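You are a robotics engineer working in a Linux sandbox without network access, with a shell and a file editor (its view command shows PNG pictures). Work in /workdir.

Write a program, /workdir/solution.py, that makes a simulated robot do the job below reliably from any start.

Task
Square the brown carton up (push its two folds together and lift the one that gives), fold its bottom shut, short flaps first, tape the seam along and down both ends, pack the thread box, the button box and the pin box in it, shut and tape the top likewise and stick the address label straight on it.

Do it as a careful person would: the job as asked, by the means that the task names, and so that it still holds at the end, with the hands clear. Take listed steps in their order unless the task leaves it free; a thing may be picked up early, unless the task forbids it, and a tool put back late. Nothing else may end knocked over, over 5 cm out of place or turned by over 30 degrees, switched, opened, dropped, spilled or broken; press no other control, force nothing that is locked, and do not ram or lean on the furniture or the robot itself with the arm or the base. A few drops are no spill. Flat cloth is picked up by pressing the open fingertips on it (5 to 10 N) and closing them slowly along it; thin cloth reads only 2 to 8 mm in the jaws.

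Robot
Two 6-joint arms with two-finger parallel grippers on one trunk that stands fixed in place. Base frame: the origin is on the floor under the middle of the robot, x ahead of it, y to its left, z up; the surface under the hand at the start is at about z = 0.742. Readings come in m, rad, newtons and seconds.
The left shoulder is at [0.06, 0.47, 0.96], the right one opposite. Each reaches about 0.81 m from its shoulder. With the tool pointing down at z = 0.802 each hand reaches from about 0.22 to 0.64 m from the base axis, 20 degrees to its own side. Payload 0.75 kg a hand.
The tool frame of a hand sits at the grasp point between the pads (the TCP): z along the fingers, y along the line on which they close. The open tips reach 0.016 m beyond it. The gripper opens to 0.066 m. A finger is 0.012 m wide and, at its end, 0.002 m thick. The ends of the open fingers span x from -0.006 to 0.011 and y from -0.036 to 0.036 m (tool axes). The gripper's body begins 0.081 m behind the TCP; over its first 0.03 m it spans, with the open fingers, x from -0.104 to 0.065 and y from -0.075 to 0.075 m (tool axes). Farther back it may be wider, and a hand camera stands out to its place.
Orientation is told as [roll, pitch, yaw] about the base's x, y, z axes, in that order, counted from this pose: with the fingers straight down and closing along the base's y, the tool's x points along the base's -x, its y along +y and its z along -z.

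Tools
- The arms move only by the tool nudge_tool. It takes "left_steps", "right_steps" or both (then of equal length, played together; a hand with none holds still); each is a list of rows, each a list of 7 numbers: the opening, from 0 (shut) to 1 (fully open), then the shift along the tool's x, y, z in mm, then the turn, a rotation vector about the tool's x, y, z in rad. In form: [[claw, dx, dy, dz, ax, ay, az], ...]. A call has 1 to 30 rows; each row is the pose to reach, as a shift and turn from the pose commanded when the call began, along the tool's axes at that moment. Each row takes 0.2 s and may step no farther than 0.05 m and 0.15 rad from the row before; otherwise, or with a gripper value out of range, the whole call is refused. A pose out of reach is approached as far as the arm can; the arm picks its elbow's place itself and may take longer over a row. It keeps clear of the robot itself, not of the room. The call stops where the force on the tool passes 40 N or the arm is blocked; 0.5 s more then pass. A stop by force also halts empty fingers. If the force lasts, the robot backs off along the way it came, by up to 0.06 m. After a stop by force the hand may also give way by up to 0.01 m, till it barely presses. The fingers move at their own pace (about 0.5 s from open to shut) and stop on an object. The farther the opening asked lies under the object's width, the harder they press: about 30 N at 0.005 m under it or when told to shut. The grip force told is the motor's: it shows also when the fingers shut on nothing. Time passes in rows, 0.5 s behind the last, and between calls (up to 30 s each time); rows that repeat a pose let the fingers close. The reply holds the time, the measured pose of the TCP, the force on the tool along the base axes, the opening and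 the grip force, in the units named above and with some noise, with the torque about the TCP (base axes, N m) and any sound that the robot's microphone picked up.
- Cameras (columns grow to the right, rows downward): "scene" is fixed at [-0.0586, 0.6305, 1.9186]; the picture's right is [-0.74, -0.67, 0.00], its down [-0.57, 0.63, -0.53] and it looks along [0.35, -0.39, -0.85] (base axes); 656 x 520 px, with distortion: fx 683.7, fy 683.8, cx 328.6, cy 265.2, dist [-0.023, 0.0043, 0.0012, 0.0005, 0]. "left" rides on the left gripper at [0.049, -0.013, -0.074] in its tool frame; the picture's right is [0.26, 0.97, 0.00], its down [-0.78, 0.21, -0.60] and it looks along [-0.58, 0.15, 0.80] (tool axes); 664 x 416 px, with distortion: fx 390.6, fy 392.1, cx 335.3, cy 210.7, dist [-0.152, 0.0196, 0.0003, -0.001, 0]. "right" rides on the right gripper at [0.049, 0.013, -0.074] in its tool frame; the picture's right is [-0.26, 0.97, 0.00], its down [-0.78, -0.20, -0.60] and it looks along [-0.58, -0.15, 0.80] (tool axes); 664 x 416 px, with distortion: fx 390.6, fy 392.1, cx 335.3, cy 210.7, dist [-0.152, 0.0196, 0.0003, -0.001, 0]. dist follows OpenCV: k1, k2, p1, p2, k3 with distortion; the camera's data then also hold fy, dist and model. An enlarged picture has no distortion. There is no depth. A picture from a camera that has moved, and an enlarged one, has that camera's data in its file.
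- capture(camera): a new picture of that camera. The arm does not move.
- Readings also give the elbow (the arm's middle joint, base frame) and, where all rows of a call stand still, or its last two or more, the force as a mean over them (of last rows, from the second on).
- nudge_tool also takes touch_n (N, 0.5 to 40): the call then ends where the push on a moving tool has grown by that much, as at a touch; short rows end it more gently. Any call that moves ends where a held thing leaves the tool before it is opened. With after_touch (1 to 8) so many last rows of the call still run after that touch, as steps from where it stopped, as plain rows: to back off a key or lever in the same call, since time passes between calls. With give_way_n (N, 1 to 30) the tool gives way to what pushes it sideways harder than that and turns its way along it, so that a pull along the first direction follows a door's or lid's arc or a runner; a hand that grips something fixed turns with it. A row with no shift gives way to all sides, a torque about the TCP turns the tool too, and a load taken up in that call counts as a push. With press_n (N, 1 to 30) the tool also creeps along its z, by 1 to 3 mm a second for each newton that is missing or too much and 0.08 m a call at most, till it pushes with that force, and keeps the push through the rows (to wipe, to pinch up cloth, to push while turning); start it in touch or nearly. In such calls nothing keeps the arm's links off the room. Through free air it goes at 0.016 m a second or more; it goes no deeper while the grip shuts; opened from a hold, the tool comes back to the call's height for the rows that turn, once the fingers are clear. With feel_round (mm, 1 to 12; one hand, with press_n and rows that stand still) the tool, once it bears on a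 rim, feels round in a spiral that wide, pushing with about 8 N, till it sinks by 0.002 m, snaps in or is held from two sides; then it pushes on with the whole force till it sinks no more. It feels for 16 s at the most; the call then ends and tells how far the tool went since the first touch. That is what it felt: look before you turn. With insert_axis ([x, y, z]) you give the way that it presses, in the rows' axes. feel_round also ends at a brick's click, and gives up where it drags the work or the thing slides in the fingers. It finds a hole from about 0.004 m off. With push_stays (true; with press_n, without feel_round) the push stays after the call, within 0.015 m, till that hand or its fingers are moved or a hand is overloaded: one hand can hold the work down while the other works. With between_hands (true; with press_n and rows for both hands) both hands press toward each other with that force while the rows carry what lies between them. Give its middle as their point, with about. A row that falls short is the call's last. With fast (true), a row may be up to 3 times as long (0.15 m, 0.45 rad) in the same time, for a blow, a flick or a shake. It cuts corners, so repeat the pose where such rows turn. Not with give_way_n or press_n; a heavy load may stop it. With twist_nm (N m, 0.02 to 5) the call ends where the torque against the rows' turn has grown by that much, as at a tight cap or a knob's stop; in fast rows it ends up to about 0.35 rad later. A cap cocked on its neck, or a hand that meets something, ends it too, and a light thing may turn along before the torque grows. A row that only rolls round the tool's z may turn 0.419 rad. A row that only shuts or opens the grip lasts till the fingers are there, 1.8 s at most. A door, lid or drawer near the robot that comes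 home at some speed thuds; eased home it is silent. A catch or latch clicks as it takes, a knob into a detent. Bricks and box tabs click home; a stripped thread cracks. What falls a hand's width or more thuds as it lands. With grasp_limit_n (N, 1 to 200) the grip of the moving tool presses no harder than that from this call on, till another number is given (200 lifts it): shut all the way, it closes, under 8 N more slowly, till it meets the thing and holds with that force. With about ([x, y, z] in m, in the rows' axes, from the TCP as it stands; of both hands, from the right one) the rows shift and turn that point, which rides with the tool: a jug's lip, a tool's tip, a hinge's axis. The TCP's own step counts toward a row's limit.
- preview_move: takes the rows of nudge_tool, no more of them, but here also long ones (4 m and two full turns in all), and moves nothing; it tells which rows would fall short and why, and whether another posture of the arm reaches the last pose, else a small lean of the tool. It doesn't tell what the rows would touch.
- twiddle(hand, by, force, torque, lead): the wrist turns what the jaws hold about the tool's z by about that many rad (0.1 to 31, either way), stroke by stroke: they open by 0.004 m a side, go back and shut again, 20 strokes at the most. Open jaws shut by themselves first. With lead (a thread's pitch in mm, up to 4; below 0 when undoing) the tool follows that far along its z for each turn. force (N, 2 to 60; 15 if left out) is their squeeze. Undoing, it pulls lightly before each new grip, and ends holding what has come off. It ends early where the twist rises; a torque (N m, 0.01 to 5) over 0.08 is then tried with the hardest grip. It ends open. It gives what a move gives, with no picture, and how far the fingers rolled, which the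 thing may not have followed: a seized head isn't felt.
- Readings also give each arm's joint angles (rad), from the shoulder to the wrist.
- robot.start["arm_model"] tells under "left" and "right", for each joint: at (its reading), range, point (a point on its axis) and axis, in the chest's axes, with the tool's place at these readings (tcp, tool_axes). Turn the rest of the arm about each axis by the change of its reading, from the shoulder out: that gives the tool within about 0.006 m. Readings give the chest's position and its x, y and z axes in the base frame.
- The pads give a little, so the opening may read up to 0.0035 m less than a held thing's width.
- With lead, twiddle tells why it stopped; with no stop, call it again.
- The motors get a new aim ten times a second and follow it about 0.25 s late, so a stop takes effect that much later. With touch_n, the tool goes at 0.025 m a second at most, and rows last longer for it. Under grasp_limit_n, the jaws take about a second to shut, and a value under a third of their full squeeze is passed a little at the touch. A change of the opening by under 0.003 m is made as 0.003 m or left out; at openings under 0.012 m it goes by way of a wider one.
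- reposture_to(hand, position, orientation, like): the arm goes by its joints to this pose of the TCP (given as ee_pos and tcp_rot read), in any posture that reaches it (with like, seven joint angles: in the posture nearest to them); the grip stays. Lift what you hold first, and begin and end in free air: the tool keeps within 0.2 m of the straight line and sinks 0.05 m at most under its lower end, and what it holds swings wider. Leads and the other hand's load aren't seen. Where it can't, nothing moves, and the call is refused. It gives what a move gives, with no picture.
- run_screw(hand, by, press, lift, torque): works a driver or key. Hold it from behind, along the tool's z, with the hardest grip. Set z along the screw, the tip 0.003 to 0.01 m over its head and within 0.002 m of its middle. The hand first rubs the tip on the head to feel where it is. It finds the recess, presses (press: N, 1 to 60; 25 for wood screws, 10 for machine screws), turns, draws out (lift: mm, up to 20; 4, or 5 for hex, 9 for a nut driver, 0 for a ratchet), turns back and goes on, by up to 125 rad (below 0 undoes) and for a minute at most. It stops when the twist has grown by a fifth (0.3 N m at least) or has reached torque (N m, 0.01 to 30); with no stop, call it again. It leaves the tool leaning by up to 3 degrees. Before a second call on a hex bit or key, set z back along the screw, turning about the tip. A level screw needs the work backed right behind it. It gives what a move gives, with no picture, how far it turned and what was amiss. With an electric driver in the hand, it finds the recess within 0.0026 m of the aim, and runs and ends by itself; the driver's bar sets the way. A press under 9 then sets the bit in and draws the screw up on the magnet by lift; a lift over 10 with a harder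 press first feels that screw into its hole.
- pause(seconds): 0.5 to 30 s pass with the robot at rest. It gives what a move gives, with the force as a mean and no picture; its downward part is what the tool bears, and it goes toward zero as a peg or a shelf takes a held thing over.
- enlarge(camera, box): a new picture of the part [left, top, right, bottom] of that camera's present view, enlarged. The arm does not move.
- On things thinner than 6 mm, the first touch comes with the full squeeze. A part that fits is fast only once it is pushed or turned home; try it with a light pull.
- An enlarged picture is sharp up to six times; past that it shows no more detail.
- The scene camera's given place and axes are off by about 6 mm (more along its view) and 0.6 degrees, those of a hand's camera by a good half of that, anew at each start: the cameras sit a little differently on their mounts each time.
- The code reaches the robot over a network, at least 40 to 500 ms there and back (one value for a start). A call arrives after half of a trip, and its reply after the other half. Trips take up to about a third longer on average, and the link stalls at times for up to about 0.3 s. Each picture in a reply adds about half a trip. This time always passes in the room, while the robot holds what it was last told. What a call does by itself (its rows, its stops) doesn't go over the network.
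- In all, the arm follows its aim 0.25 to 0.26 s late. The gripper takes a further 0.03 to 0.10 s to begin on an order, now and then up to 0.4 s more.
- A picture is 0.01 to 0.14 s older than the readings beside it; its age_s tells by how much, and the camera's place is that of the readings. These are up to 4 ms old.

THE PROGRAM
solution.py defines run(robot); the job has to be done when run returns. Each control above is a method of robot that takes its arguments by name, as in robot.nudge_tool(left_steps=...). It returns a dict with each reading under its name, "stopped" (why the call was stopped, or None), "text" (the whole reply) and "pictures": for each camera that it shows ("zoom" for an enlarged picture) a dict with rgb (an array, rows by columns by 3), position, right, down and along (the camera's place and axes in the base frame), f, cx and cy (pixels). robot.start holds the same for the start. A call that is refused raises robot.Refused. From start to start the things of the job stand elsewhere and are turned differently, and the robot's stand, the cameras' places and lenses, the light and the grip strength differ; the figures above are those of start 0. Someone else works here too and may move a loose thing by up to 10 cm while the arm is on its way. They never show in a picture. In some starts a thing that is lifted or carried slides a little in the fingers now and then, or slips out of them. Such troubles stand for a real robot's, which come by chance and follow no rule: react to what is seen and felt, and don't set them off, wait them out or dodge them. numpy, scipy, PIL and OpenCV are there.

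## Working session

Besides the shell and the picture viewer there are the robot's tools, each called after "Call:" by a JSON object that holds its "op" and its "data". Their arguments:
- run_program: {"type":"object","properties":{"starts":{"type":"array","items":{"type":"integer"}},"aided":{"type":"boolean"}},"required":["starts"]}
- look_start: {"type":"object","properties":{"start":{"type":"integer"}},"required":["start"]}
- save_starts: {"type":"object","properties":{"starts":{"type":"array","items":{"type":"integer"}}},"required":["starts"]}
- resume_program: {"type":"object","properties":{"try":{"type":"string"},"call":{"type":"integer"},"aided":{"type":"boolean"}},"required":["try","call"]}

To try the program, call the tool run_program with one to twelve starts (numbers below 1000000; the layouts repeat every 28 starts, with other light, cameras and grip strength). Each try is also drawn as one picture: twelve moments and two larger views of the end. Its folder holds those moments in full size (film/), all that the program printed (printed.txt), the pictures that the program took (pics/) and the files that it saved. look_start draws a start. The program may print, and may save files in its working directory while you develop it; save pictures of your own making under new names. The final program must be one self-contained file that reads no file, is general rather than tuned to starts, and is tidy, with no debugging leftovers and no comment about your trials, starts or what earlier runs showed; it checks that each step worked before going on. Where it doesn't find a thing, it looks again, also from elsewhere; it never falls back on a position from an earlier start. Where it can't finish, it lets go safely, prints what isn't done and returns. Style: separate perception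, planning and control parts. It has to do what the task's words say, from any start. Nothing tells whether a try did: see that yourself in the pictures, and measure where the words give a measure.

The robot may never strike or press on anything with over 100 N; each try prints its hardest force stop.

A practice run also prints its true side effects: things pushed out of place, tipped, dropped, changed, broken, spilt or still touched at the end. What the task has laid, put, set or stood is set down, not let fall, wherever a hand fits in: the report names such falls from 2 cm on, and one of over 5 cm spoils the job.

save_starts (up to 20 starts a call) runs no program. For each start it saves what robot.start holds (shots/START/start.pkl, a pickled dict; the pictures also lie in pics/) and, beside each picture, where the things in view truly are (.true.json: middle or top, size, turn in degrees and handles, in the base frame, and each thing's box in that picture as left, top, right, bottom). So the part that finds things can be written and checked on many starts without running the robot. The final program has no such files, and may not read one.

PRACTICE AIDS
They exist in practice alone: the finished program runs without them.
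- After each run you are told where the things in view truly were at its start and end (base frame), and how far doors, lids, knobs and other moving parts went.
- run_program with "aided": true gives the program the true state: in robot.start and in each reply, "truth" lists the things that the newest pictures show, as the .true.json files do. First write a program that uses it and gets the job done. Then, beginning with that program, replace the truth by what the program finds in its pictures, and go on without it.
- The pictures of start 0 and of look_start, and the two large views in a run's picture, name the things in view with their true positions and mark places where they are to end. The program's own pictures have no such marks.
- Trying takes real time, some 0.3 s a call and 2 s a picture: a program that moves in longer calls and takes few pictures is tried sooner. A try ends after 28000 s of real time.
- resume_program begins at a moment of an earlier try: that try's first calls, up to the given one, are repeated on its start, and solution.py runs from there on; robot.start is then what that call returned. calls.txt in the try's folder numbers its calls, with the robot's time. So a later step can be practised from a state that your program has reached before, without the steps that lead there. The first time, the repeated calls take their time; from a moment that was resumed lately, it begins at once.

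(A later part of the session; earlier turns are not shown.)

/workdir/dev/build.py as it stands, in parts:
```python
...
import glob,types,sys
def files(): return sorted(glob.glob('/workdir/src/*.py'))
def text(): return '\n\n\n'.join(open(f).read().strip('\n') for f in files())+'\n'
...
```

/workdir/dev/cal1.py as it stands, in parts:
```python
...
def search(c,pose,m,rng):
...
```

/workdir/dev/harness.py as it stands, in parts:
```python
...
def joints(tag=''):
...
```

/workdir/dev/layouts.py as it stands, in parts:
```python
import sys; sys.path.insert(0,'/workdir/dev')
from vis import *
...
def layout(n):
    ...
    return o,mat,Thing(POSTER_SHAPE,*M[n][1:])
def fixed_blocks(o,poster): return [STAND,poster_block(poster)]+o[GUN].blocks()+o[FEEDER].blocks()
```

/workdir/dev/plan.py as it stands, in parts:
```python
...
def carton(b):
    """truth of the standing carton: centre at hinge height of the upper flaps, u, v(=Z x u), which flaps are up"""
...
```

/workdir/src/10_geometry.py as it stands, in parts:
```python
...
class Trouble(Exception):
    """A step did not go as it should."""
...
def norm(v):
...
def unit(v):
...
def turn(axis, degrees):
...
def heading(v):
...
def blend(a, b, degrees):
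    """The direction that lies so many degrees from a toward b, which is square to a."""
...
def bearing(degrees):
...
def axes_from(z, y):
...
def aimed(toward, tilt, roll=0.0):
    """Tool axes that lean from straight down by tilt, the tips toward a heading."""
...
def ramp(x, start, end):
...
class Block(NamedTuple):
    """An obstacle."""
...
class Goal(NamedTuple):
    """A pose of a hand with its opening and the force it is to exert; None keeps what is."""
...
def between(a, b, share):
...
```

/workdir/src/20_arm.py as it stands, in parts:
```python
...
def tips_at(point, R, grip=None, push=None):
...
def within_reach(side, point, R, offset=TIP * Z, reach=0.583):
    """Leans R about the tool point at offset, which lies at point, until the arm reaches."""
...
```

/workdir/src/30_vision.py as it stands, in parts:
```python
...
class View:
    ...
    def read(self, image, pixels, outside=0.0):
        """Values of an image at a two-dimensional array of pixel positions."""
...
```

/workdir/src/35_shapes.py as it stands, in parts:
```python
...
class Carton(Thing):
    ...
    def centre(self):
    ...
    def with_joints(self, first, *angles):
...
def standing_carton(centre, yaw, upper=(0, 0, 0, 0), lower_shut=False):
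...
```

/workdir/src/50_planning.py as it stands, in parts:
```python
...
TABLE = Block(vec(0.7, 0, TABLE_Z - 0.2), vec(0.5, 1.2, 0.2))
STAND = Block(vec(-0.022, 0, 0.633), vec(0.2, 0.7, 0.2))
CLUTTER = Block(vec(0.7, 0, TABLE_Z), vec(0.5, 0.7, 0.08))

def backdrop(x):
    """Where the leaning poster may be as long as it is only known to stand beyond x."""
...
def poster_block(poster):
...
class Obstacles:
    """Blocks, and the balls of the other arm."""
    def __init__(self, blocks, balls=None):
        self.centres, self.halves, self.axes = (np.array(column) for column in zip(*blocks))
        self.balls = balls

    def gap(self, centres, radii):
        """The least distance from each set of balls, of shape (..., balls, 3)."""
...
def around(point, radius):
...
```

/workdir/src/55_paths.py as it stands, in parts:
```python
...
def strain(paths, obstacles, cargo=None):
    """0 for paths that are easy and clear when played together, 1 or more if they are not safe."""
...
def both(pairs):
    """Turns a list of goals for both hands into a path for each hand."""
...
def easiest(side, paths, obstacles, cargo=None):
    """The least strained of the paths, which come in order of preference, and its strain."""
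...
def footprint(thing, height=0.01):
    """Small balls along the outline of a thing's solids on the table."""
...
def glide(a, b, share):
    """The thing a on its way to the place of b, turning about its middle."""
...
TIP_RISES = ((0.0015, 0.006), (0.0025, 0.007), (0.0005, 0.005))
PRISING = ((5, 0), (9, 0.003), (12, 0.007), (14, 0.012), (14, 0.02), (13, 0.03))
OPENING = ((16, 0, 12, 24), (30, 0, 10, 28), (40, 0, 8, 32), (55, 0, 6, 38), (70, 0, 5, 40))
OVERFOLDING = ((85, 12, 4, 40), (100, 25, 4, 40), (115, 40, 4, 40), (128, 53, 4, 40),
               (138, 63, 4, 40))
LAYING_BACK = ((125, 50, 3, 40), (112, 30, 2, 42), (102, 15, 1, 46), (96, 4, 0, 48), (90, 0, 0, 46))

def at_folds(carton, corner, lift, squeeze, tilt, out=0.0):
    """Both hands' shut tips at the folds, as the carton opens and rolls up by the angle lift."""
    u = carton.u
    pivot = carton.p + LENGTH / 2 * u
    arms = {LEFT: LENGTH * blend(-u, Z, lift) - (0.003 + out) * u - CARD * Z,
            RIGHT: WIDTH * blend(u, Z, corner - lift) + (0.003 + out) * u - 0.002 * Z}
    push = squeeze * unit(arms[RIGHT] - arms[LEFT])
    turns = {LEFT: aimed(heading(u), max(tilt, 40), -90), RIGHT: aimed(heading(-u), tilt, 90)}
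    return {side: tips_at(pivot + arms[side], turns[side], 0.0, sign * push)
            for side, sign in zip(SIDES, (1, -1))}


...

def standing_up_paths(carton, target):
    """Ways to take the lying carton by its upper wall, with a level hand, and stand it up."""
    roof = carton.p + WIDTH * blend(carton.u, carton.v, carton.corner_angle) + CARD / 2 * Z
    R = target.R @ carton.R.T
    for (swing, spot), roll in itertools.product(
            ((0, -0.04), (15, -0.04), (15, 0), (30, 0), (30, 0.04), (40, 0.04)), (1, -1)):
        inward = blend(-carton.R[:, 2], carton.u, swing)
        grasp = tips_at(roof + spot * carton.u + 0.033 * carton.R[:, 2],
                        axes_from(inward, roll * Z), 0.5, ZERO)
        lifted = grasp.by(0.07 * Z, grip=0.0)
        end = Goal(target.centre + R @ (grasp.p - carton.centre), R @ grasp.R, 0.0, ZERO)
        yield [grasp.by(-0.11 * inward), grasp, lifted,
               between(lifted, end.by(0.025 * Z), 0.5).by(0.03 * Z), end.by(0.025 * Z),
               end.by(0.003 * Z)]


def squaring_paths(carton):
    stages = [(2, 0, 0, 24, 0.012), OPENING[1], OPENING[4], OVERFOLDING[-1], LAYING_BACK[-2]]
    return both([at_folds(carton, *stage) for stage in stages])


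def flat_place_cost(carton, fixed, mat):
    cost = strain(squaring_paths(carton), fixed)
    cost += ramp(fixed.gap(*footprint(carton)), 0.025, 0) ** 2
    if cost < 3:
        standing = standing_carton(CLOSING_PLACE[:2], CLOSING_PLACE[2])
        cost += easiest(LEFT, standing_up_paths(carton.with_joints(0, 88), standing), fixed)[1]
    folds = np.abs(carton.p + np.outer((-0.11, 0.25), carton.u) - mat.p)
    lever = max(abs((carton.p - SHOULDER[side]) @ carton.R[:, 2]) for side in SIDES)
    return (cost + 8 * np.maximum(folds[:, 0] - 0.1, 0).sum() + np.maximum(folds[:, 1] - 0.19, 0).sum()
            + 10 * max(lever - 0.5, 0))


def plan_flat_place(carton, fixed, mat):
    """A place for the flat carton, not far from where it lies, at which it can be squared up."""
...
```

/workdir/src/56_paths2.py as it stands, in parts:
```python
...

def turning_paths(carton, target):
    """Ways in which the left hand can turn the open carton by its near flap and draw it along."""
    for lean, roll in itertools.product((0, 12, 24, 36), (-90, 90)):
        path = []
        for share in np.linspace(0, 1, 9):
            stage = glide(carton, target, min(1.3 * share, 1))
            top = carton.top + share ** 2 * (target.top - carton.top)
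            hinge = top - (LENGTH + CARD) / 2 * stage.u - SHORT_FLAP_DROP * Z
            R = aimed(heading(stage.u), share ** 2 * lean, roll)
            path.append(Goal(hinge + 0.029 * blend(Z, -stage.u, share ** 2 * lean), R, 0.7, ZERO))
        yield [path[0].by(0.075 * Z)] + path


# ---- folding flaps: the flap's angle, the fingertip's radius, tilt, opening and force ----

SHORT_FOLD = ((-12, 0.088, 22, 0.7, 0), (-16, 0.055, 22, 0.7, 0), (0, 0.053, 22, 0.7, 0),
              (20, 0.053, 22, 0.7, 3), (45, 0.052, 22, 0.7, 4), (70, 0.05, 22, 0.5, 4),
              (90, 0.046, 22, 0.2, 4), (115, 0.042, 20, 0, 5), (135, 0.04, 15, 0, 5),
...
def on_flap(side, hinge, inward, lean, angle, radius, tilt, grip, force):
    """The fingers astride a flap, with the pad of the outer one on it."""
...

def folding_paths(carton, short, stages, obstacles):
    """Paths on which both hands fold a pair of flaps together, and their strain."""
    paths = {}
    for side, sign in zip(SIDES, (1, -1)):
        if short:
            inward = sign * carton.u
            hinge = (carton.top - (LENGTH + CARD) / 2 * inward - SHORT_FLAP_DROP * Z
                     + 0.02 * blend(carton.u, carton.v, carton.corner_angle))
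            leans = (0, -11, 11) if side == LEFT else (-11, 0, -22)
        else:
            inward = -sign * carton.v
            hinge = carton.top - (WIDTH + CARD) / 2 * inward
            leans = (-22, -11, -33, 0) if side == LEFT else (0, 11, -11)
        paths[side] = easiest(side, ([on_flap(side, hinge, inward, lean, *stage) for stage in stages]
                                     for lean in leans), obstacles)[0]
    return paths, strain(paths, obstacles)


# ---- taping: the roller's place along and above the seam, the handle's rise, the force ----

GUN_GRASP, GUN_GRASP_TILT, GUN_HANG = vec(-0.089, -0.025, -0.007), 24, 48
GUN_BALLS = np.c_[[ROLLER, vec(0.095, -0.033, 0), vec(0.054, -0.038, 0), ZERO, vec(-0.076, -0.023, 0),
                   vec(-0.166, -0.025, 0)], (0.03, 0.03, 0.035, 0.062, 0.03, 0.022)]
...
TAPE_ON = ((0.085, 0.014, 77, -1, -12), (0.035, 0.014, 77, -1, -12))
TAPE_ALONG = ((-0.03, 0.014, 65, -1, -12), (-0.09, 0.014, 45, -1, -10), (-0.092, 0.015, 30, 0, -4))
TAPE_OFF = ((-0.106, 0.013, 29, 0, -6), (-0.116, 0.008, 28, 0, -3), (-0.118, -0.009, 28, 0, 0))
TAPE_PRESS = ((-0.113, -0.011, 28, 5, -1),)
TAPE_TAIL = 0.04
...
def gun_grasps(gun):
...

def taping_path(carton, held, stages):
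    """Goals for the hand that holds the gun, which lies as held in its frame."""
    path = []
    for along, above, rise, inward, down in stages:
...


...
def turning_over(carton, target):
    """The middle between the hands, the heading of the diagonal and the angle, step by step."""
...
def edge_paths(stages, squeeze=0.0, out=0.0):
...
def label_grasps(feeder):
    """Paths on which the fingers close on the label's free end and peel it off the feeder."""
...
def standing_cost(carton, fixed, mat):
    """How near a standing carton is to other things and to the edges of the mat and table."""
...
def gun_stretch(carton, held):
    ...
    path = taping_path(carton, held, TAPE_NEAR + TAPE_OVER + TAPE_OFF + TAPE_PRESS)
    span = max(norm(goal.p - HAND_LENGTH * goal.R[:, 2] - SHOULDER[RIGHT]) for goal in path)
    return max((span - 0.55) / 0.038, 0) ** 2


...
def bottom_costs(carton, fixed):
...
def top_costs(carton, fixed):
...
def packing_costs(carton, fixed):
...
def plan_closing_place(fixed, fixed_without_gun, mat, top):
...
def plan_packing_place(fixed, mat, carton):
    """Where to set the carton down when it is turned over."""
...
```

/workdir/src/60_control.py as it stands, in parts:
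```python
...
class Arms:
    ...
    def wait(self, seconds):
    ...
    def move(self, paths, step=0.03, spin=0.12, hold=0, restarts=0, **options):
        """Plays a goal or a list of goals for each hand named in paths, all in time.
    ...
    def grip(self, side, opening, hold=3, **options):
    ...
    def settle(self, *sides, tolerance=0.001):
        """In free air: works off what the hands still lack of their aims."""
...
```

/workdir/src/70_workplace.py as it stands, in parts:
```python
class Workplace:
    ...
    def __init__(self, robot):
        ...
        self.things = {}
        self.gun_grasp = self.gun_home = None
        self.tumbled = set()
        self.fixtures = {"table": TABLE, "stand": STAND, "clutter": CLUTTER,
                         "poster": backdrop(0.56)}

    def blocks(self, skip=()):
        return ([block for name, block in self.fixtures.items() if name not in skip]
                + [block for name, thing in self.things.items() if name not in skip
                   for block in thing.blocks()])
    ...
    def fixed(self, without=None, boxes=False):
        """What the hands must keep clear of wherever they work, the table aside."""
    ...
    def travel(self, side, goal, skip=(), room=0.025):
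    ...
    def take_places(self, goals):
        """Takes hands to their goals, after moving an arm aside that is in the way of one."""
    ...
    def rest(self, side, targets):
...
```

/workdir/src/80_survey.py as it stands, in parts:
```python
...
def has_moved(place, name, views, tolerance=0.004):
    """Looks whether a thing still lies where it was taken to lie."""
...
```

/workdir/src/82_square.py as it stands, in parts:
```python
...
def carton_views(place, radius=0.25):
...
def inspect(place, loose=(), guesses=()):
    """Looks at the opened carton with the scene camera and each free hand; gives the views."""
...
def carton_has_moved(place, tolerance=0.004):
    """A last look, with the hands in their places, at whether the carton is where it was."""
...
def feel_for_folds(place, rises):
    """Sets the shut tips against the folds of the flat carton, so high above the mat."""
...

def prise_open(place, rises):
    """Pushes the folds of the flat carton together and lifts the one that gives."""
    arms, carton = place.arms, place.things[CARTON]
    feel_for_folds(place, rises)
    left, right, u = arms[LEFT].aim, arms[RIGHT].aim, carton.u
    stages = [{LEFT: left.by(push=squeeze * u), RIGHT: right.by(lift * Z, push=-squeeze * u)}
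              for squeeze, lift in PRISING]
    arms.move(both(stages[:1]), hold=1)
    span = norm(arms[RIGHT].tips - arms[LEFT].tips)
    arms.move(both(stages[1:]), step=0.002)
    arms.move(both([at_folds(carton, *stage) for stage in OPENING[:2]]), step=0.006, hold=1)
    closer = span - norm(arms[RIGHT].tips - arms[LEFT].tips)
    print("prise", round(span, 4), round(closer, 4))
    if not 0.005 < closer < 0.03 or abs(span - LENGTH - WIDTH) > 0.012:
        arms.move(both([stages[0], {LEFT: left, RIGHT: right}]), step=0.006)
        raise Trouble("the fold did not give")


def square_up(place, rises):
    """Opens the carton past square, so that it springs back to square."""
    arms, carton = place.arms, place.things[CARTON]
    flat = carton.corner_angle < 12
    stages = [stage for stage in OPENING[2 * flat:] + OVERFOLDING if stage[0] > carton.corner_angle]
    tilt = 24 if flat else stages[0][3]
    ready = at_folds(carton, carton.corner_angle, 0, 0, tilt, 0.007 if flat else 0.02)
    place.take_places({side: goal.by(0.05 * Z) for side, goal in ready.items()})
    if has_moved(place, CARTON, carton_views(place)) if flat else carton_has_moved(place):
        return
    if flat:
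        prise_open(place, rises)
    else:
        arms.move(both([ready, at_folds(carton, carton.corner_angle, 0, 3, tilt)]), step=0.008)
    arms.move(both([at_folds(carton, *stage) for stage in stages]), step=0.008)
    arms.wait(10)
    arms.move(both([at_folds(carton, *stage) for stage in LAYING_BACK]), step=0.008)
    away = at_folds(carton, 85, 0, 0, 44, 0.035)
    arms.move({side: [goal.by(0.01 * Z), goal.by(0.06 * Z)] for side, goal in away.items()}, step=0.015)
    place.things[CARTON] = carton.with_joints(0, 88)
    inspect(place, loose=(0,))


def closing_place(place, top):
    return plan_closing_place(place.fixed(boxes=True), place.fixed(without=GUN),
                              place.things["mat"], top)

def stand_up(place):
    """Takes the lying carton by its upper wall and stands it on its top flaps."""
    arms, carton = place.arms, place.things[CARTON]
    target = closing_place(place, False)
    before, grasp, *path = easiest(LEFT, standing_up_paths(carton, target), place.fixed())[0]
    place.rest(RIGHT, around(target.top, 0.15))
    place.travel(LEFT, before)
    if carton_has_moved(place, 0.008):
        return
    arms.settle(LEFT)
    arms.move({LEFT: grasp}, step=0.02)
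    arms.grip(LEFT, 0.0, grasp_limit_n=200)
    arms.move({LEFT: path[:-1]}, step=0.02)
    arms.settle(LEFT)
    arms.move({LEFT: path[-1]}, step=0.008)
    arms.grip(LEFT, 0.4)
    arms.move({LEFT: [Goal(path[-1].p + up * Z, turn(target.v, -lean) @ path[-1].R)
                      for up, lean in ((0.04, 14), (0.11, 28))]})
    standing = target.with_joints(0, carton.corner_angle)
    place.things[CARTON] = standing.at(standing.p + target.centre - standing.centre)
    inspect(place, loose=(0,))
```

```bash
cd /workdir; git init -q . 2>/dev/null; printf 'runs\nshots\npics\nview\nstart0\n__pycache__\n*.pkl\n' > .gitignore; git add -A >/dev/null 2>&1; git -c user.name=x -c user.email=x@x commit -qm "before fixes A-H" ; cat > dev/ed.py <<'EOF'
"""sub(file, old, new); fn(file, name, newsrc) replaces a top-level def"""
import re,glob
def path(k): return glob.glob(f'/workdir/src/{k}*.py')[0]
def sub(k,old,new,n=1):
    p=path(k); s=open(p).read(); assert s.count(old)>=1,(k,old); assert n!=1 or s.count(old)==1,('many',k,old); open(p,'w').write(s.replace(old,new))
def fn(name,new):
    for p in glob.glob('/workdir/src/*.py'):
        s=open(p).read(); m=re.search(rf'^def {name}\(.*?(?=^\n\n\S|\Z)',s,re.S|re.M)
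        if m:
            t=new.strip('\n')+'\n'
            open(p,'w').write(s[:m.start()]+t+s[m.end():] if new.strip() else (s[:m.start()]+s[m.end():].lstrip('\n')).rstrip('\n')+'\n'); return
    raise KeyError(name)
EOF
cat > /tmp/e1.py <<'EOF'
import sys; sys.path.insert(0,'/workdir/dev')
from ed import *
sub('50','''STAND = Block(vec(-0.022, 0, 0.633), vec(0.2, 0.7, 0.2))
''','''STAND = [Block(vec(-0.022, 0, 0.633), vec(0.2, 0.7, 0.2))] + [
    Block(vec(0.06, y, z), half) for y in (-0.47, 0.47)
    for z, half in ((0.91, vec(0.06, 0.06, 0.08)), (0.84, vec(0.1, 0.1, 0.012)))]
''')
sub('50','''        self.balls = balls

''','''        self.blocks, self.balls = blocks, balls

    def plus(self, blocks):
        return Obstacles(self.blocks + blocks, self.balls)

''')
sub('70','''        self.fixtures = {"table": TABLE, "stand": STAND, "clutter": CLUTTER,
                         "poster": backdrop(0.56)}''','''        self.fixtures = {"table": TABLE, "clutter": CLUTTER, "poster": backdrop(0.56)}''')
sub('70','''        return ([block for name, block in self.fixtures.items() if name not in skip]
''','''        return (STAND + [block for name, block in self.fixtures.items() if name not in skip]
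''')
fn('standing_up_paths','''
def standing_up_paths(carton, target):
    """Ways to take the lying carton by its upper wall and stand it up.

    The hand levels out as it slides over the flap, so that it keeps clear of the robot's stand.
    """
    w = carton.R[:, 2]
    roof = carton.p + WIDTH * blend(carton.u, carton.v, carton.corner_angle) + CARD / 2 * Z
    R = target.R @ carton.R.T
    for spot, swing, roll in itertools.product((-0.04, -0.06, -0.02, 0.01), (0, 6), (1, -1)):
        inward = blend(-w, carton.u, swing)
        point = roof + spot * carton.u + 0.033 * w
        entry = [tips_at(point - back * inward, axes_from(blend(inward, -Z, pitch), roll * Z),
                         0.5, ZERO) for back, pitch in STANDING_ENTRY]
        lifted = entry[-1].by(0.07 * Z, grip=0.0)
        end = Goal(target.centre + R @ (entry[-1].p - carton.centre), R @ lifted.R, 0.0, ZERO)
        yield entry + [lifted, between(lifted, end.by(0.025 * Z), 0.5).by(0.03 * Z),
                       end.by(0.025 * Z), end.by(0.003 * Z)]


def plan_standing_up(carton, wish, obstacles, mat):
    """Where to stand the carton up, at or short of the wished-for place; the path; its strain."""
    plans = []
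    for short, angle in ((0, 0), (0.025, 0), (0.05, 0), (0.05, -25), (0.09, -25), (0.13, -40)):
        target = standing_carton(wish.centre + short * bearing(115), heading(wish.u) + angle)
        path, cost = easiest(LEFT, standing_up_paths(carton, target), obstacles)
        plans.append((target, path, cost + 6 * short + standing_cost(target, obstacles, mat)))
        if cost < 0.5:
            break
    return min(plans, key=lambda plan: plan[2])
''')
sub('55','''LAYING_BACK = (''','''STANDING_ENTRY = ((0.105, 25), (0.067, 20), (0.037, 10), (0, 0))
LAYING_BACK = (''')
EOF
python3 /tmp/e1.py; sed -i 's/return \[STAND,poster_block/return STAND+[poster_block/' dev/layouts.py
cat > /tmp/t1.py <<'EOF'
import sys; sys.path.insert(0,'/workdir/dev')
from layouts import *
for n in range(28):
    o,mat,poster=layout(n); fx=Obstacles(fixed_blocks(o,poster)); fg=Obstacles(STAND+[poster_block(poster)]+o[FEEDER].blocks())
    t0=time.time(); c=plan_flat_place(o[CARTON],fx,mat); fc=flat_place_cost(c,fx,mat); f0=flat_place_cost(o[CARTON],fx,mat); t1=time.time()
    w=plan_closing_place(fx,fg,mat,False); t2=time.time()
    tg,path,cost=plan_standing_up(c.with_joints(0,88),w,fx,mat)
    lever=max(abs((c.p - SHOULDER[side]) @ c.R[:, 2]) for side in SIDES)
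    g=o[GUN]; a,goal=next(gun_grasps(g)); gw=norm(goal.p-.2*goal.R[:,2]-SHOULDER[RIGHT]); gl=norm(goal.p+.15*Z-.2*goal.R[:,2]-SHOULDER[RIGHT])
    print(n,'mat',mat.p[:2].round(2),'flat',o[CARTON].p[:2].round(2),round(heading(o[CARTON].u)),f'{f0:.1f}','>',c.p[:2].round(2),round(heading(c.u)),f'{fc:.1f} lev {lever:.2f}','close',w.centre[:2].round(2),round(heading(w.u)),f'{standing_cost(w,fx,mat)+sum(bottom_costs(w,fg)):.1f}','stand',f'{norm(tg.centre-w.centre):.2f} {cost:.1f}','gun',g.p[:2].round(2),round(heading(g.R[:,0])),f'{gw:.2f} {gl:.2f} t{t1-t0:.0f},{t2-t1:.0f}')
EOF
python3 /tmp/t1.py
```

```text
0 mat [0.43 0.03] flat [0.41 0.12] -90 3.3 > [0.48 0.2 ] -90 0.1 lev 0.42 close [ 0.41 -0.04] -30 0.0 stand 0.00 0.0 gun [ 0.54 -0.27] 93 0.52 0.53 t2,0
1 mat [0.4  0.08] flat [0.38 0.12] -104 4.1 > [0.46 0.24] -100 0.1 lev 0.43 close [ 0.41 -0.02] -30 0.1 stand 0.00 0.0 gun [ 0.55 -0.23] 83 0.50 0.52 t3,1
2 mat [ 0.43 -0.01] flat [0.42 0.04] -80 0.7 > [0.48 0.06] -90 0.0 lev 0.42 close [ 0.41 -0.04] -30 0.0 stand 0.00 0.0 gun [ 0.59 -0.33] 73 0.51 0.53 t0,0
3 mat [0.41 0.05] flat [0.39 0.11] -76 0.9 > [0.48 0.16] -90 0.0 lev 0.42 close [ 0.41 -0.04] -30 0.1 stand 0.00 0.0 gun [ 0.53 -0.32] 97 0.52 0.54 t1,1
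4 mat [ 0.48 -0.01] flat [0.47 0.04] -82 0.5 > [0.52 0.12] -90 0.0 lev 0.46 close [ 0.46 -0.08] -33 0.0 stand 0.02 0.3 gun [ 0.6  -0.36] 90 0.56 0.58 t2,1
5 mat [0.41 0.05] flat [0.47 0.1 ] -90 1.9 > [0.44 0.16] -110 0.0 lev 0.46 close [ 0.41 -0.04] -30 0.1 stand 0.00 0.0 gun [ 0.56 -0.31] 90 0.53 0.54 t3,1
6 mat [0.41 0.1 ] flat [0.41 0.17] -90 3.3 > [0.44 0.26] -100 0.1 lev 0.41 close [ 0.4  -0.01] -27 0.3 stand 0.00 0.2 gun [ 0.54 -0.22] 94 0.52 0.54 t3,1
7 mat [0.52 0.06] flat [0.46 0.11] -94 3.3 > [0.46 0.22] -90 0.1 lev 0.40 close [ 0.47 -0.04] -36 1.5 stand 0.00 0.9 gun [ 0.69 -0.3 ] 103 0.70 0.71 t2,2
8 mat [0.52 0.05] flat [0.5  0.09] -96 3.0 > [0.56 0.1 ] -90 0.0 lev 0.50 close [ 0.47 -0.07] -36 0.5 stand 0.02 0.9 gun [ 0.73 -0.29] 86 0.68 0.69 t1,1
9 mat [0.41 0.05] flat [0.41 0.12] -90 3.3 > [0.48 0.2 ] -90 0.1 lev 0.42 close [ 0.41 -0.04] -30 0.1 stand 0.00 0.0 gun [ 0.54 -0.27] 94 0.52 0.53 t2,1
10 mat [0.37 0.11] flat [0.37 0.14] -18 22.9 > [0.46 0.2 ] -90 0.0 lev 0.40 close [ 0.4  -0.04] -30 0.2 stand 0.00 0.2 gun [ 0.52 -0.26] 90 0.48 0.50 t1,1
11 mat [0.4  0.06] flat [0.42 0.1 ] -102 2.7 > [0.46 0.16] -90 0.0 lev 0.40 close [ 0.41 -0.04] -30 0.1 stand 0.00 0.0 gun [ 0.53 -0.28] 90 0.49 0.51 t1,1
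12 mat [0.37 0.01] flat [0.3  0.06] -84 3.5 > [0.46 0.08] -90 0.0 lev 0.40 close [ 0.38 -0.07] -30 0.0 stand 0.00 0.0 gun [ 0.52 -0.36] 90 0.49 0.51 t1,1
13 mat [0.42 0.11] flat [0.4  0.15] 2 22.3 > [0.46 0.22] -90 0.0 lev 0.40 close [ 0.41 -0.04] -30 0.2 stand 0.00 0.2 gun [ 0.55 -0.22] 90 0.52 0.54 t2,1
14 mat [0.42 0.15] flat [0.43 0.2 ] -111 2.6 > [0.46 0.2 ] -90 0.0 lev 0.40 close [ 0.4  -0.01] -27 0.5 stand 0.00 0.3 gun [ 0.64 -0.18] 82 0.60 0.61 t0,1
15 mat [ 0.45 -0.01] flat [0.46 0.07] -90 2.5 > [0.5 0.1] -90 0.0 lev 0.44 close [ 0.44 -0.08] -30 0.0 stand 0.00 0.3 gun [ 0.55 -0.38] 110 0.57 0.59 t1,1
16 mat [0.41 0.1 ] flat [0.43 0.17] -93 2.8 > [0.4  0.26] -90 0.2 lev 0.34 close [ 0.38 -0.01] -27 0.2 stand 0.00 0.3 gun [ 0.58 -0.26] 92 0.55 0.56 t3,1
17 mat [0.42 0.16] flat [0.42 0.22] -97 2.6 > [0.48 0.2 ] -90 0.0 lev 0.42 close [ 0.41 -0.02] -30 0.3 stand 0.00 0.2 gun [ 0.6 -0.2] 107 0.62 0.63 t1,1
18 mat [0.41 0.05] flat [0.42 0.08] -54 21.7 > [0.46 0.12] -90 0.0 lev 0.40 close [ 0.41 -0.04] -30 0.1 stand 0.00 0.0 gun [ 0.52 -0.31] 90 0.49 0.50 t1,1
19 mat [0.43 0.07] flat [0.39 0.09] -95 8.3 > [0.48 0.14] -90 0.0 lev 0.42 close [ 0.41 -0.04] -30 0.1 stand 0.00 0.1 gun [ 0.59 -0.27] 87 0.54 0.56 t1,1
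20 mat [0.41 0.06] flat [0.43 0.07] -111 4.8 > [0.46 0.18] -90 0.0 lev 0.40 close [ 0.41 -0.04] -30 0.1 stand 0.00 0.0 gun [ 0.54 -0.27] 90 0.51 0.52 t2,1
21 mat [0.52 0.04] flat [0.46 0.11] -89 3.8 > [0.48 0.2 ] -90 0.1 lev 0.42 close [ 0.47 -0.07] -36 0.6 stand 0.02 0.9 gun [ 0.62 -0.3 ] 90 0.58 0.60 t2,1
22 mat [0.42 0.05] flat [0.39 0.09] -84 3.2 > [0.46 0.16] -90 0.0 lev 0.40 close [ 0.41 -0.04] -30 0.1 stand 0.00 0.0 gun [ 0.54 -0.27] 95 0.53 0.54 t1,1
23 mat [0.39 0.03] flat [0.41 0.07] -90 3.3 > [0.48 0.16] -90 0.1 lev 0.42 close [ 0.41 -0.04] -30 0.0 stand 0.00 0.0 gun [ 0.54 -0.32] 93 0.52 0.53 t2,0
24 mat [0.52 0.06] flat [0.47 0.08] -95 7.9 > [0.46 0.22] -90 0.1 lev 0.40 close [ 0.49 -0.05] -36 1.0 stand 0.02 0.6 gun [ 0.66 -0.3 ] 94 0.63 0.65 t3,1
25 mat [ 0.47 -0.  ] flat [0.46 0.03] -95 6.1 > [0.5 0.1] -90 0.0 lev 0.44 close [ 0.44 -0.08] -30 0.0 stand 0.00 0.3 gun [ 0.58 -0.35] 90 0.54 0.56 t1,1
26 mat [ 0.41 -0.  ] flat [0.44 0.05] -75 0.4 > [0.48 0.1 ] -90 0.0 lev 0.42 close [ 0.41 -0.04] -30 0.0 stand 0.00 0.0 gun [ 0.54 -0.34] 76 0.47 0.49 t1,1
27 mat [0.42 0.05] flat [0.38 0.12] 8 21.6 > [0.46 0.22] -90 0.1 lev 0.40 close [ 0.41 -0.04] -30 0.1 stand 0.00 0.0 gun [ 0.57 -0.26] 103 0.57 0.59 t4,1bash: git: command not found
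```

```bash
cd /workdir; mkdir -p bak; cp -r src bak/src_a; cat > /tmp/e2.py <<'EOF'
import sys; sys.path.insert(0,'/workdir/dev')
from ed import *
# ---- B: stand up
fn('flat_place_cost','''
def flat_place_cost(carton, fixed, mat):
    cost = strain(squaring_paths(carton), fixed)
    cost += ramp(fixed.gap(*footprint(carton)), 0.025, 0) ** 2
    if cost < 3:
        standing = standing_carton(CLOSING_PLACE[:2], CLOSING_PLACE[2])
        cost += easiest(LEFT, standing_up_paths(carton.with_joints(0, 88), standing), fixed)[1]
    folds = np.abs(carton.p + np.outer((-0.11, 0.25), carton.u) - mat.p)[:, :2]
    beyond = np.maximum(folds - vec(0.1, 0.19), 0).sum(0)
    return cost + beyond @ vec(8, 1) + 0.15 * max(23 - hardest_squeeze(carton), 0)
''')
sub('55','''def squaring_paths(''','''def hardest_squeeze(carton):
    """The force between the folds beyond which an arm counts as blocked."""
    return WAIST_TORQUE / max(abs((carton.p - SHOULDER[side]) @ carton.R[:, 2]) for side in SIDES)


def squaring_paths(''')
sub('55','''PRISING = ((5, 0), (9, 0.003), (12, 0.007), (14, 0.012), (14, 0.02), (13, 0.03))
OPENING = ((16, 0, 12, 24), (30, 0, 10, 28),''','''PRISING = ((5, 0), (9, 0.003), (12, 0.007), (12, 0.02), (12, 0.035))
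WAIST_TORQUE = 9.3
OPENING = ((20, 0, 12, 24), (30, 0, 10, 28),''')
sub('55','''    pivot = carton.p + LENGTH / 2 * u
''','''    pivot = carton.p + LENGTH / 2 * u + 0.012 * carton.R[:, 2]
''')
fn('prise_open','''
def prise_open(place, rises):
    """Pushes the folds of the flat carton together and lifts the one that gives.

    The push grows until the folds come nearer; gives how much stiffer than usual they are.
    """
    arms, carton = place.arms, place.things[CARTON]
    feel_for_folds(place, rises)
    left, right, u = arms[LEFT].aim, arms[RIGHT].aim, carton.u
    stages = [{LEFT: left.by(push=squeeze * u), RIGHT: right.by(lift * Z, push=-squeeze * u)}
              for squeeze, lift in PRISING]
    arms.move(both(stages[:1]), hold=1)
    span = norm(arms[RIGHT].tips - arms[LEFT].tips)
    if abs(span - LENGTH - WIDTH) < 0.012:
        arms.move(both(stages[1:]), step=0.002)
        for squeeze in np.arange(PRISING[-1][0], min(hardest_squeeze(carton), 24), 2):
            goals = at_folds(carton, OPENING[0][0], 0, squeeze, OPENING[0][3])
            goals[LEFT] = left.by(push=goals[LEFT].push)
            arms.move(goals, step=0.003, hold=2)
            closer = span - norm(arms[RIGHT].tips - arms[LEFT].tips)
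            print("prise", squeeze, round(span, 4), round(closer, 4))
            if closer > 0.025:
                break
            if closer > 0.0045:
                return (squeeze / PRISING[-1][0]) ** 0.7
    arms.move(both([stages[0], {LEFT: left, RIGHT: right}]), step=0.006)
    raise Trouble("the fold did not give")
''')
fn('square_up','''
def square_up(place, rises):
    """Opens the carton past square, so that it springs back to square."""
    arms, carton = place.arms, place.things[CARTON]
    flat = carton.corner_angle < 12
    stages = [stage for stage in OPENING[flat:] + OVERFOLDING if stage[0] > carton.corner_angle]
    tilt = 24 if flat else stages[0][3]
    ready = at_folds(carton, carton.corner_angle, 0, 0, tilt, 0.007 if flat else 0.02)
    place.take_places({side: goal.by(0.05 * Z) for side, goal in ready.items()})
    if has_moved(place, CARTON, carton_views(place)) if flat else carton_has_moved(place):
        return
    if flat:
        place.stiffness = prise_open(place, rises)
    else:
        arms.move(both([ready, at_folds(carton, carton.corner_angle, 0, 3, tilt)]), step=0.008)
    arms.move(both([at_folds(carton, corner, lift, place.stiffness * squeeze, tilt)
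                    for corner, lift, squeeze, tilt in stages]), step=0.008)
    arms.wait(10)
    arms.move(both([at_folds(carton, *stage) for stage in LAYING_BACK]), step=0.008)
    away = at_folds(carton, 85, 0, 0, 44, 0.035)
    arms.move({side: [goal.by(0.01 * Z), goal.by(0.06 * Z)] for side, goal in away.items()},
              step=0.015)
    place.things[CARTON] = carton.with_joints(0, 88)
    inspect(place, loose=(0,))
''')
sub('70','''        self.gun_grasp = self.gun_home = None
''','''        self.gun_grasp = self.gun_home = self.gun_heading = None
        self.stiffness = 1.0
''')
fn('stand_up','''
def stand_up(place):
    """Takes the lying carton by its upper wall and stands it on its top flaps."""
    arms, carton = place.arms, place.things[CARTON]
    target, path, _ = plan_standing_up(carton, closing_place(place, False),
                                       place.fixed(boxes=True), place.things["mat"])
    entry, carrying = path[:len(STANDING_ENTRY)], path[len(STANDING_ENTRY):]
    place.rest(RIGHT, around(target.top, 0.15))
    place.travel(LEFT, entry[0])
    if carton_has_moved(place, 0.006):
        return
    arms.settle(LEFT)
    arms.move({LEFT: entry[1:]}, step=0.015)
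    arms.grip(LEFT, 0.0, grasp_limit_n=200)
    arms.move({LEFT: carrying[:-1]}, step=0.02)
    arms.settle(LEFT)
    arms.move({LEFT: carrying[-1]}, step=0.008)
    arms.grip(LEFT, 0.4)
    p, R = carrying[-1][:2]
    arms.move({LEFT: [Goal(point, within_reach(LEFT, point, turn(target.v, -lean) @ R, ZERO))
                      for point, lean in ((p + 0.04 * Z, 14), (p + 0.11 * Z, 28))]})
    standing = target.with_joints(0, carton.corner_angle)
    place.things[CARTON] = standing.at(standing.p + target.centre - standing.centre)
    inspect(place, loose=(0,), guesses=[carton])
''')
# ---- turning by either flap
fn('turning_paths','''
def turning_paths(carton, target):
    """Ways in which the left hand can pinch an upright flap and draw the carton along by it."""
    short = carton.joints[UPPER + NEAR_END] < 15
    out = -X if short else Y
    hinge = ((LENGTH if short else WIDTH) + CARD) / 2 * out - short * SHORT_FLAP_DROP * Z
    for lean, roll in itertools.product((0, 12, 24, 36), (-90, 90)):
        path = []
        for share in np.linspace(0, 1, 9):
            axes = glide(carton, target, min(1.3 * share, 1)).R
            top = carton.top + share ** 2 * (target.top - carton.top)
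            point = top + axes @ (hinge + 0.029 * blend(Z, out, share ** 2 * lean))
            R = within_reach(LEFT, point, aimed(heading(-axes @ out), share ** 2 * lean, roll), ZERO)
            path.append(Goal(point, R, 0.7, ZERO))
        above = path[0].p + 0.075 * Z
        yield [path[0]._replace(p=above, R=within_reach(LEFT, above, path[0].R, ZERO))] + path
''')
# ---- F: flaps
fn('folding_paths','''
def folding_paths(carton, short, stages, obstacles):
    """Paths on which both hands fold a pair of flaps together, and their strain."""
    paths = {}
    if short:
        blocks = carton.blocks()
        obstacles = obstacles.plus([blocks[3 + flap]._replace(half=blocks[3 + flap].half - 0.014)
                                    for flap in LONG_FLAPS])
    for side, sign in zip(SIDES, (1, -1)):
        if short:
            inward, across = sign * carton.u, blend(carton.u, carton.v, carton.corner_angle)
            middle = carton.top - (LENGTH + CARD) / 2 * inward - SHORT_FLAP_DROP * Z
            hinges = [middle + aside * across for aside in (0.02, 0.035, 0.005)]
            leans = (0, -11, 11) if side == LEFT else (-11, 0, -22)
        else:
            inward = -sign * carton.v
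            hinges = [carton.top - (WIDTH + CARD) / 2 * inward]
            leans = (-22, -11, -33, 0) if side == LEFT else (0, 11, -11)
        paths[side] = easiest(side, ([on_flap(side, hinge, inward, lean, *stage) for stage in stages]
                                     for hinge in hinges for lean in leans), obstacles)[0]
    return paths, strain(paths, obstacles)
''')
# ---- C: gun
sub('56','''def taping_path(''','''def span_of(side, goal):
    """How far the wrist is from the shoulder."""
    return norm(goal.p - HAND_LENGTH * goal.R[:, 2] - SHOULDER[side])


def gun_lift(grasp):
    """Straight up while the gun swings down in the fingers, then nearer to the shoulder."""
    inward = unit((SHOULDER[RIGHT] - grasp.p) * vec(1, 1, 0))
    return [grasp.by(0.1 * Z, grip=0.0), grasp.by(0.15 * Z + 0.02 * inward, grip=0.0)]


def swung(gun, angle):
    return gun.at(R=turn(Z, angle) @ gun.R)


def gun_swings(gun, angle):
    """Paths on which the fingers, loosely astride the handle, swing the gun about its roll."""
    for along in (-0.165, -0.13):
        path = []
        for share in np.linspace(0, 1, 7):
            stage = swung(gun, share * angle)
            point = stage.point(vec(along, -0.025, -0.008))
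            R = within_reach(RIGHT, point + 0.05 * Z, stage.R @ aimed(0, 0, 180), reach=0.588)
            path.append(tips_at(point, R, 0.58, ZERO))
        yield ([path[0].by(up * Z, grip=0.75) for up in (0.055, 0)] + path
               + [path[-1].by(up * Z, grip=0.75) for up in (0, 0.055)])


def plan_gun_swing(gun, obstacles):
    """By how much to swing the gun for its handle to be within easy reach."""
    def cost(angle):
        grasp = next(gun_grasps(swung(gun, angle)))
        gap = min(obstacles.gap(*footprint(swung(gun, share * angle))) for share in (0.4, 0.7, 1))
        return (0.002 * abs(angle) + 0.4 * (angle != 0) + 2 * ramp(gap, 0.012, 0) * (angle != 0)
                + 20 * max(span_of(RIGHT, grasp[1]) - 0.55, 0) + strain({RIGHT: grasp}, obstacles))

    return min(range(-90, 91, 10), key=cost)


def taping_path(''')
sub('56','''    span = max(norm(goal.p - HAND_LENGTH * goal.R[:, 2] - SHOULDER[RIGHT]) for goal in path)
    return max((span - 0.55) / 0.038, 0) ** 2''','''    return max((max(span_of(RIGHT, goal) for goal in path) - 0.55) / 0.038, 0) ** 2''')
# ---- G: tape corner
sub('56','''TAPE_ALONG = ((-0.03, 0.014, 65, -1, -12), (-0.09, 0.014, 45, -1, -10), (-0.092, 0.015, 30, 0, -4))
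TAPE_OFF = ((-0.106, 0.013, 29, 0, -6), (-0.116, 0.008, 28, 0, -3), (-0.118, -0.009, 28, 0, 0))
TAPE_PRESS = ((-0.113, -0.011, 28, 5, -1),)''','''TAPE_ALONG = ((-0.03, 0.014, 65, -1, -12), (-0.104, 0.014, 45, -1, -10))
TAPE_OFF = ((-0.112, 0.011, 42, 0, -9), (-0.118, 0.003, 35, 0, -3), (-0.119, -0.005, 28, 0, 0))
TAPE_PRESS = ((-0.115, -0.007, 28, 2, -1), (-0.114, -0.009, 28, 3.5, -1), (-0.113, -0.012, 28, 5, -1))''')
EOF
python3 /tmp/e2.py; cat > /tmp/t2.py <<'EOF'
import sys; sys.path.insert(0,'/workdir/dev')
from layouts import *
for n in range(28):
    o,mat,poster=layout(n); fx=Obstacles(fixed_blocks(o,poster)); fg=Obstacles(STAND+[poster_block(poster)]+o[FEEDER].blocks())
    c=plan_flat_place(o[CARTON],fx,mat); fc=flat_place_cost(c,fx,mat); t1=time.time()
    w=plan_closing_place(fx,fg,mat,False); wt=plan_closing_place(fx,fg,mat,True); t2=time.time(); pk=plan_packing_place(fx,mat,w)
    g=o[GUN]; ang=plan_gun_swing(g,fg); s=easiest(RIGHT,gun_swings(g,ang),fg)[1] if ang else 0; gr=next(gun_grasps(swung(g,ang)))
    dr=easiest(LEFT,turning_paths(pk,wt),fx)[1]
    lab=easiest(RIGHT,label_grasps(o[FEEDER]),Obstacles(STAND+[poster_block(poster)]+o[GUN].blocks()))[1]
    print(n,c.p[:2].round(2),round(heading(c.u)),f'{fc:.1f} F{hardest_squeeze(c):.0f}','|',w.centre[:2].round(2),round(heading(w.u)),np.round([standing_cost(w,fx,mat),*bottom_costs(w,fg)],1),'|',wt.centre[:2].round(2),round(heading(wt.u)),np.round([*top_costs(wt,fg)],1),f'pk {sum(packing_costs(pk,fx)):.1f} flip {strain(edge_paths(turning_over(w,pk)),fx):.1f} draw {dr:.1f} lab {lab:.1f} gun',ang,f'{s:.1f} {span_of(RIGHT,gr[1]):.3f} t{t2-t1:.0f}')
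EOF
python3 /tmp/t2.py | sed 's/0\.0/0/g; s/0\. /0 /g; s/  */ /g'
```

```text
0 [0.46 0.22] -90 0.1 F23 | [ 0.41 -04] -30 [0 0 0 0 0 0 0 0.] | [ 0.41 -05] -24 [0 0 0 0 0 0 0.] pk 0 flip 0.1 draw 0 lab 0 gun 0 0 0.518 t1
1 [0.44 0.24] -90 0.2 F24 | [ 0.41 -04] -27 [0.1 0 0 0 0 0 0 0 ] | [ 0.41 -04] -21 [0 0 0 0 0 0 0.1] pk 0 flip 0 draw 0 lab 0 gun 0 0 0.502 t2
2 [0.46 0.14] -90 0.1 F23 | [ 0.41 -06] -30 [0 0 0 0 0 0 0 0.] | [ 0.43 -08] -30 [0 0 0 0 0 0 0.] pk 0 flip 0 draw 0 lab 0.1 gun 0 0 0.509 t1
3 [0.46 0.2 ] -90 0.1 F23 | [ 0.41 -04] -30 [0 0 0 0 0 0 0 0.] | [ 0.41 -04] -21 [0 0 0 0 0 0 0.1] pk 0 flip 0.1 draw 0 lab 0.1 gun 0 0 0.520 t2
4 [0.46 0.14] -90 0.1 F23 | [ 0.44 -08] -30 [0.1 0 0 0 0 0 0 0 ] | [ 0.46 -08] -27 [0 0 0 0 0 0 0.] pk 0 flip 0.1 draw 0 lab 0 gun 0 0 0.563 t1
5 [0.42 0.2 ] -90 0.2 F26 | [ 0.41 -04] -30 [0 0 0 0 0 0 0 0.] | [ 0.41 -04] -21 [0 0 0 0 0 0 0.1] pk 0 flip 0.1 draw 0 lab 0.1 gun 0 0 0.525 t2
6 [0.44 0.26] -100 0.2 F23 | [ 0.4 -01] -27 [0.1 0 0.1 0 0 0 0 0.1] | [ 0.41 -02] -18 [0 0 0 0 0 0 0.1] pk 0 flip 0.1 draw 0 lab 0 gun 0 0 0.520 t2
7 [0.46 0.22] -90 0.1 F23 | [ 0.47 -04] -36 [0.8 0 0.7 0 0 0 0 0 ] | [ 0.47 -07] -21 [0 0.1 0 0 0 0 0 ] pk 0 flip 0 draw 0 lab 0.2 gun -60 0.2 0.528 t5
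8 [0.46 0.2 ] -90 0.1 F23 | [ 0.47 -07] -36 [0.3 0 0.2 0 0 0 0 0 ] | [ 0.49 -08] -27 [0 0 0 0 0 0 0.] pk 0 flip 0 draw 0 lab 0 gun -50 0.1 0.547 t4
9 [0.46 0.22] -90 0.1 F23 | [ 0.41 -04] -30 [0 0 0 0 0 0 0 0.] | [ 0.41 -04] -21 [0 0 0 0 0 0 0.1] pk 0 flip 0.1 draw 0 lab 0 gun 0 0 0.517 t2
10 [0.46 0.2 ] -90 0 F23 | [ 0.4 -04] -30 [0.2 0 0 0 0 0 0 0 ] | [ 0.4 -05] -24 [0 0 0 0 0 0 0.1] pk 0 flip 0 draw 0 lab 0.2 gun 0 0 0.483 t2
11 [0.46 0.16] -90 0 F23 | [ 0.41 -04] -30 [0 0 0 0 0 0 0 0.] | [ 0.41 -04] -21 [0 0 0 0 0 0 0.1] pk 0 flip 0.1 draw 0 lab 0 gun 0 0 0.493 t2
12 [0.46 0.12] -90 0.1 F23 | [ 0.38 -07] -30 [0 0 0 0 0 0 0 0.] | [ 0.38 -08] -30 [0 0 0 0 0 0 0.1] pk 0 flip 0 draw 0 lab 0.1 gun 0 0 0.489 t1
13 [0.46 0.22] -90 0.1 F23 | [ 0.41 -04] -30 [0.2 0 0 0 0 0 0 0 ] | [ 0.41 -04] -21 [0 0 0 0 0 0 0.1] pk 0 flip 0.1 draw 0 lab 0 gun 0 0 0.519 t3
14 [0.46 0.22] -90 0.1 F23 | [ 0.4 -01] -27 [0.3 0 0.1 0 0 0 0 0.1] | [ 0.41 -01] -15 [0 0.1 0 0 0 0 0.1] pk 0 flip 0 draw 0 lab 0.2 gun -20 0 0.542 t5
15 [0.46 0.12] -90 0 F23 | [ 0.44 -08] -30 [0 0 0 0 0 0 0 0.] | [ 0.44 -08] -30 [0 0 0 0 0 0 0.] pk 0 flip 0 draw 0 lab 0 gun -10 0 0.549 t1
16 [0.42 0.26] -90 0.2 F26 | [ 0.38 -01] -27 [0.1 0 0 0 0 0 0 0.1] | [ 0.41 -02] -18 [0 0 0 0 0 0 0.1] pk 0 flip 0 draw 0 lab 0 gun 0 0 0.549 t3
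17 [0.44 0.26] -100 0.1 F23 | [ 0.41 -02] -30 [0.2 0 0.1 0 0 0 0 0 ] | [ 0.41 -04] -21 [0 0 0 0 0 0 0.1] pk 0 flip 0 draw 0 lab 0 gun -30 0 0.530 t4
18 [0.46 0.14] -90 0 F23 | [ 0.41 -04] -30 [0 0 0 0 0 0 0 0.] | [ 0.41 -04] -21 [0 0 0 0 0 0 0.1] pk 0 flip 0.1 draw 0 lab 0.1 gun 0 0 0.485 t2
19 [0.46 0.2 ] -90 0.1 F23 | [ 0.41 -04] -30 [0.1 0 0 0 0 0 0 0 ] | [ 0.41 -04] -21 [0 0 0 0 0 0 0.1] pk 0 flip 0.1 draw 0 lab 0 gun 0 0 0.544 t2
20 [0.46 0.18] -90 0 F23 | [ 0.41 -04] -30 [0 0 0 0 0 0 0 0.] | [ 0.41 -04] -21 [0 0 0 0 0 0 0.1] pk 0 flip 0.1 draw 0 lab 0 gun 0 0 0.505 t2
21 [0.46 0.2 ] -90 0.1 F23 | [ 0.49 -07] -39 [0.1 0 0.4 0 0 0 0 0.1] | [ 0.49 -08] -27 [0 0 0 0 0 0 0.] pk 0 flip 0 draw 0 lab 0 gun -20 0 0.523 t3
22 [0.46 0.16] -90 0 F23 | [ 0.41 -04] -30 [0 0 0 0 0 0 0 0.] | [ 0.41 -04] -21 [0 0 0 0 0 0 0.1] pk 0 flip 0.1 draw 0 lab 0 gun 0 0 0.525 t1
23 [0.46 0.16] -90 0.1 F23 | [ 0.41 -04] -30 [0 0 0 0 0 0 0 0.] | [ 0.41 -05] -24 [0 0 0 0 0 0 0.] pk 0 flip 0.1 draw 0 lab 0 gun 0 0 0.517 t1
24 [0.46 0.22] -90 0.1 F23 | [ 0.49 -05] -36 [0.2 0 0.8 0 0 0 0 0 ] | [ 0.47 -07] -24 [0 0 0 0 0 0 0.] pk 0 flip 0 draw 0 lab 0 gun -30 0 0.545 t5
25 [0.46 0.16] -90 0.1 F23 | [ 0.44 -08] -30 [0 0 0 0 0 0 0 0.] | [ 0.46 -08] -27 [0 0 0 0 0 0 0.] pk 0 flip 0 draw 0 lab 0.1 gun 0 0 0.543 t1
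26 [0.46 0.14] -90 0.1 F23 | [ 0.41 -06] -30 [0 0 0 0 0 0 0 0.] | [ 0.43 -07] -27 [0 0 0 0 0 0 0.] pk 0 flip 0 draw 0 lab 0.1 gun 0 0 0.468 t1
27 [0.46 0.22] -90 0.1 F23 | [ 0.41 -04] -30 [0 0 0 0 0 0 0 0.] | [ 0.41 -04] -21 [0 0 0 0 0 0 0.1] pk 0 flip 0.1 draw 0 lab 0 gun -10 0 0.545 t2
```

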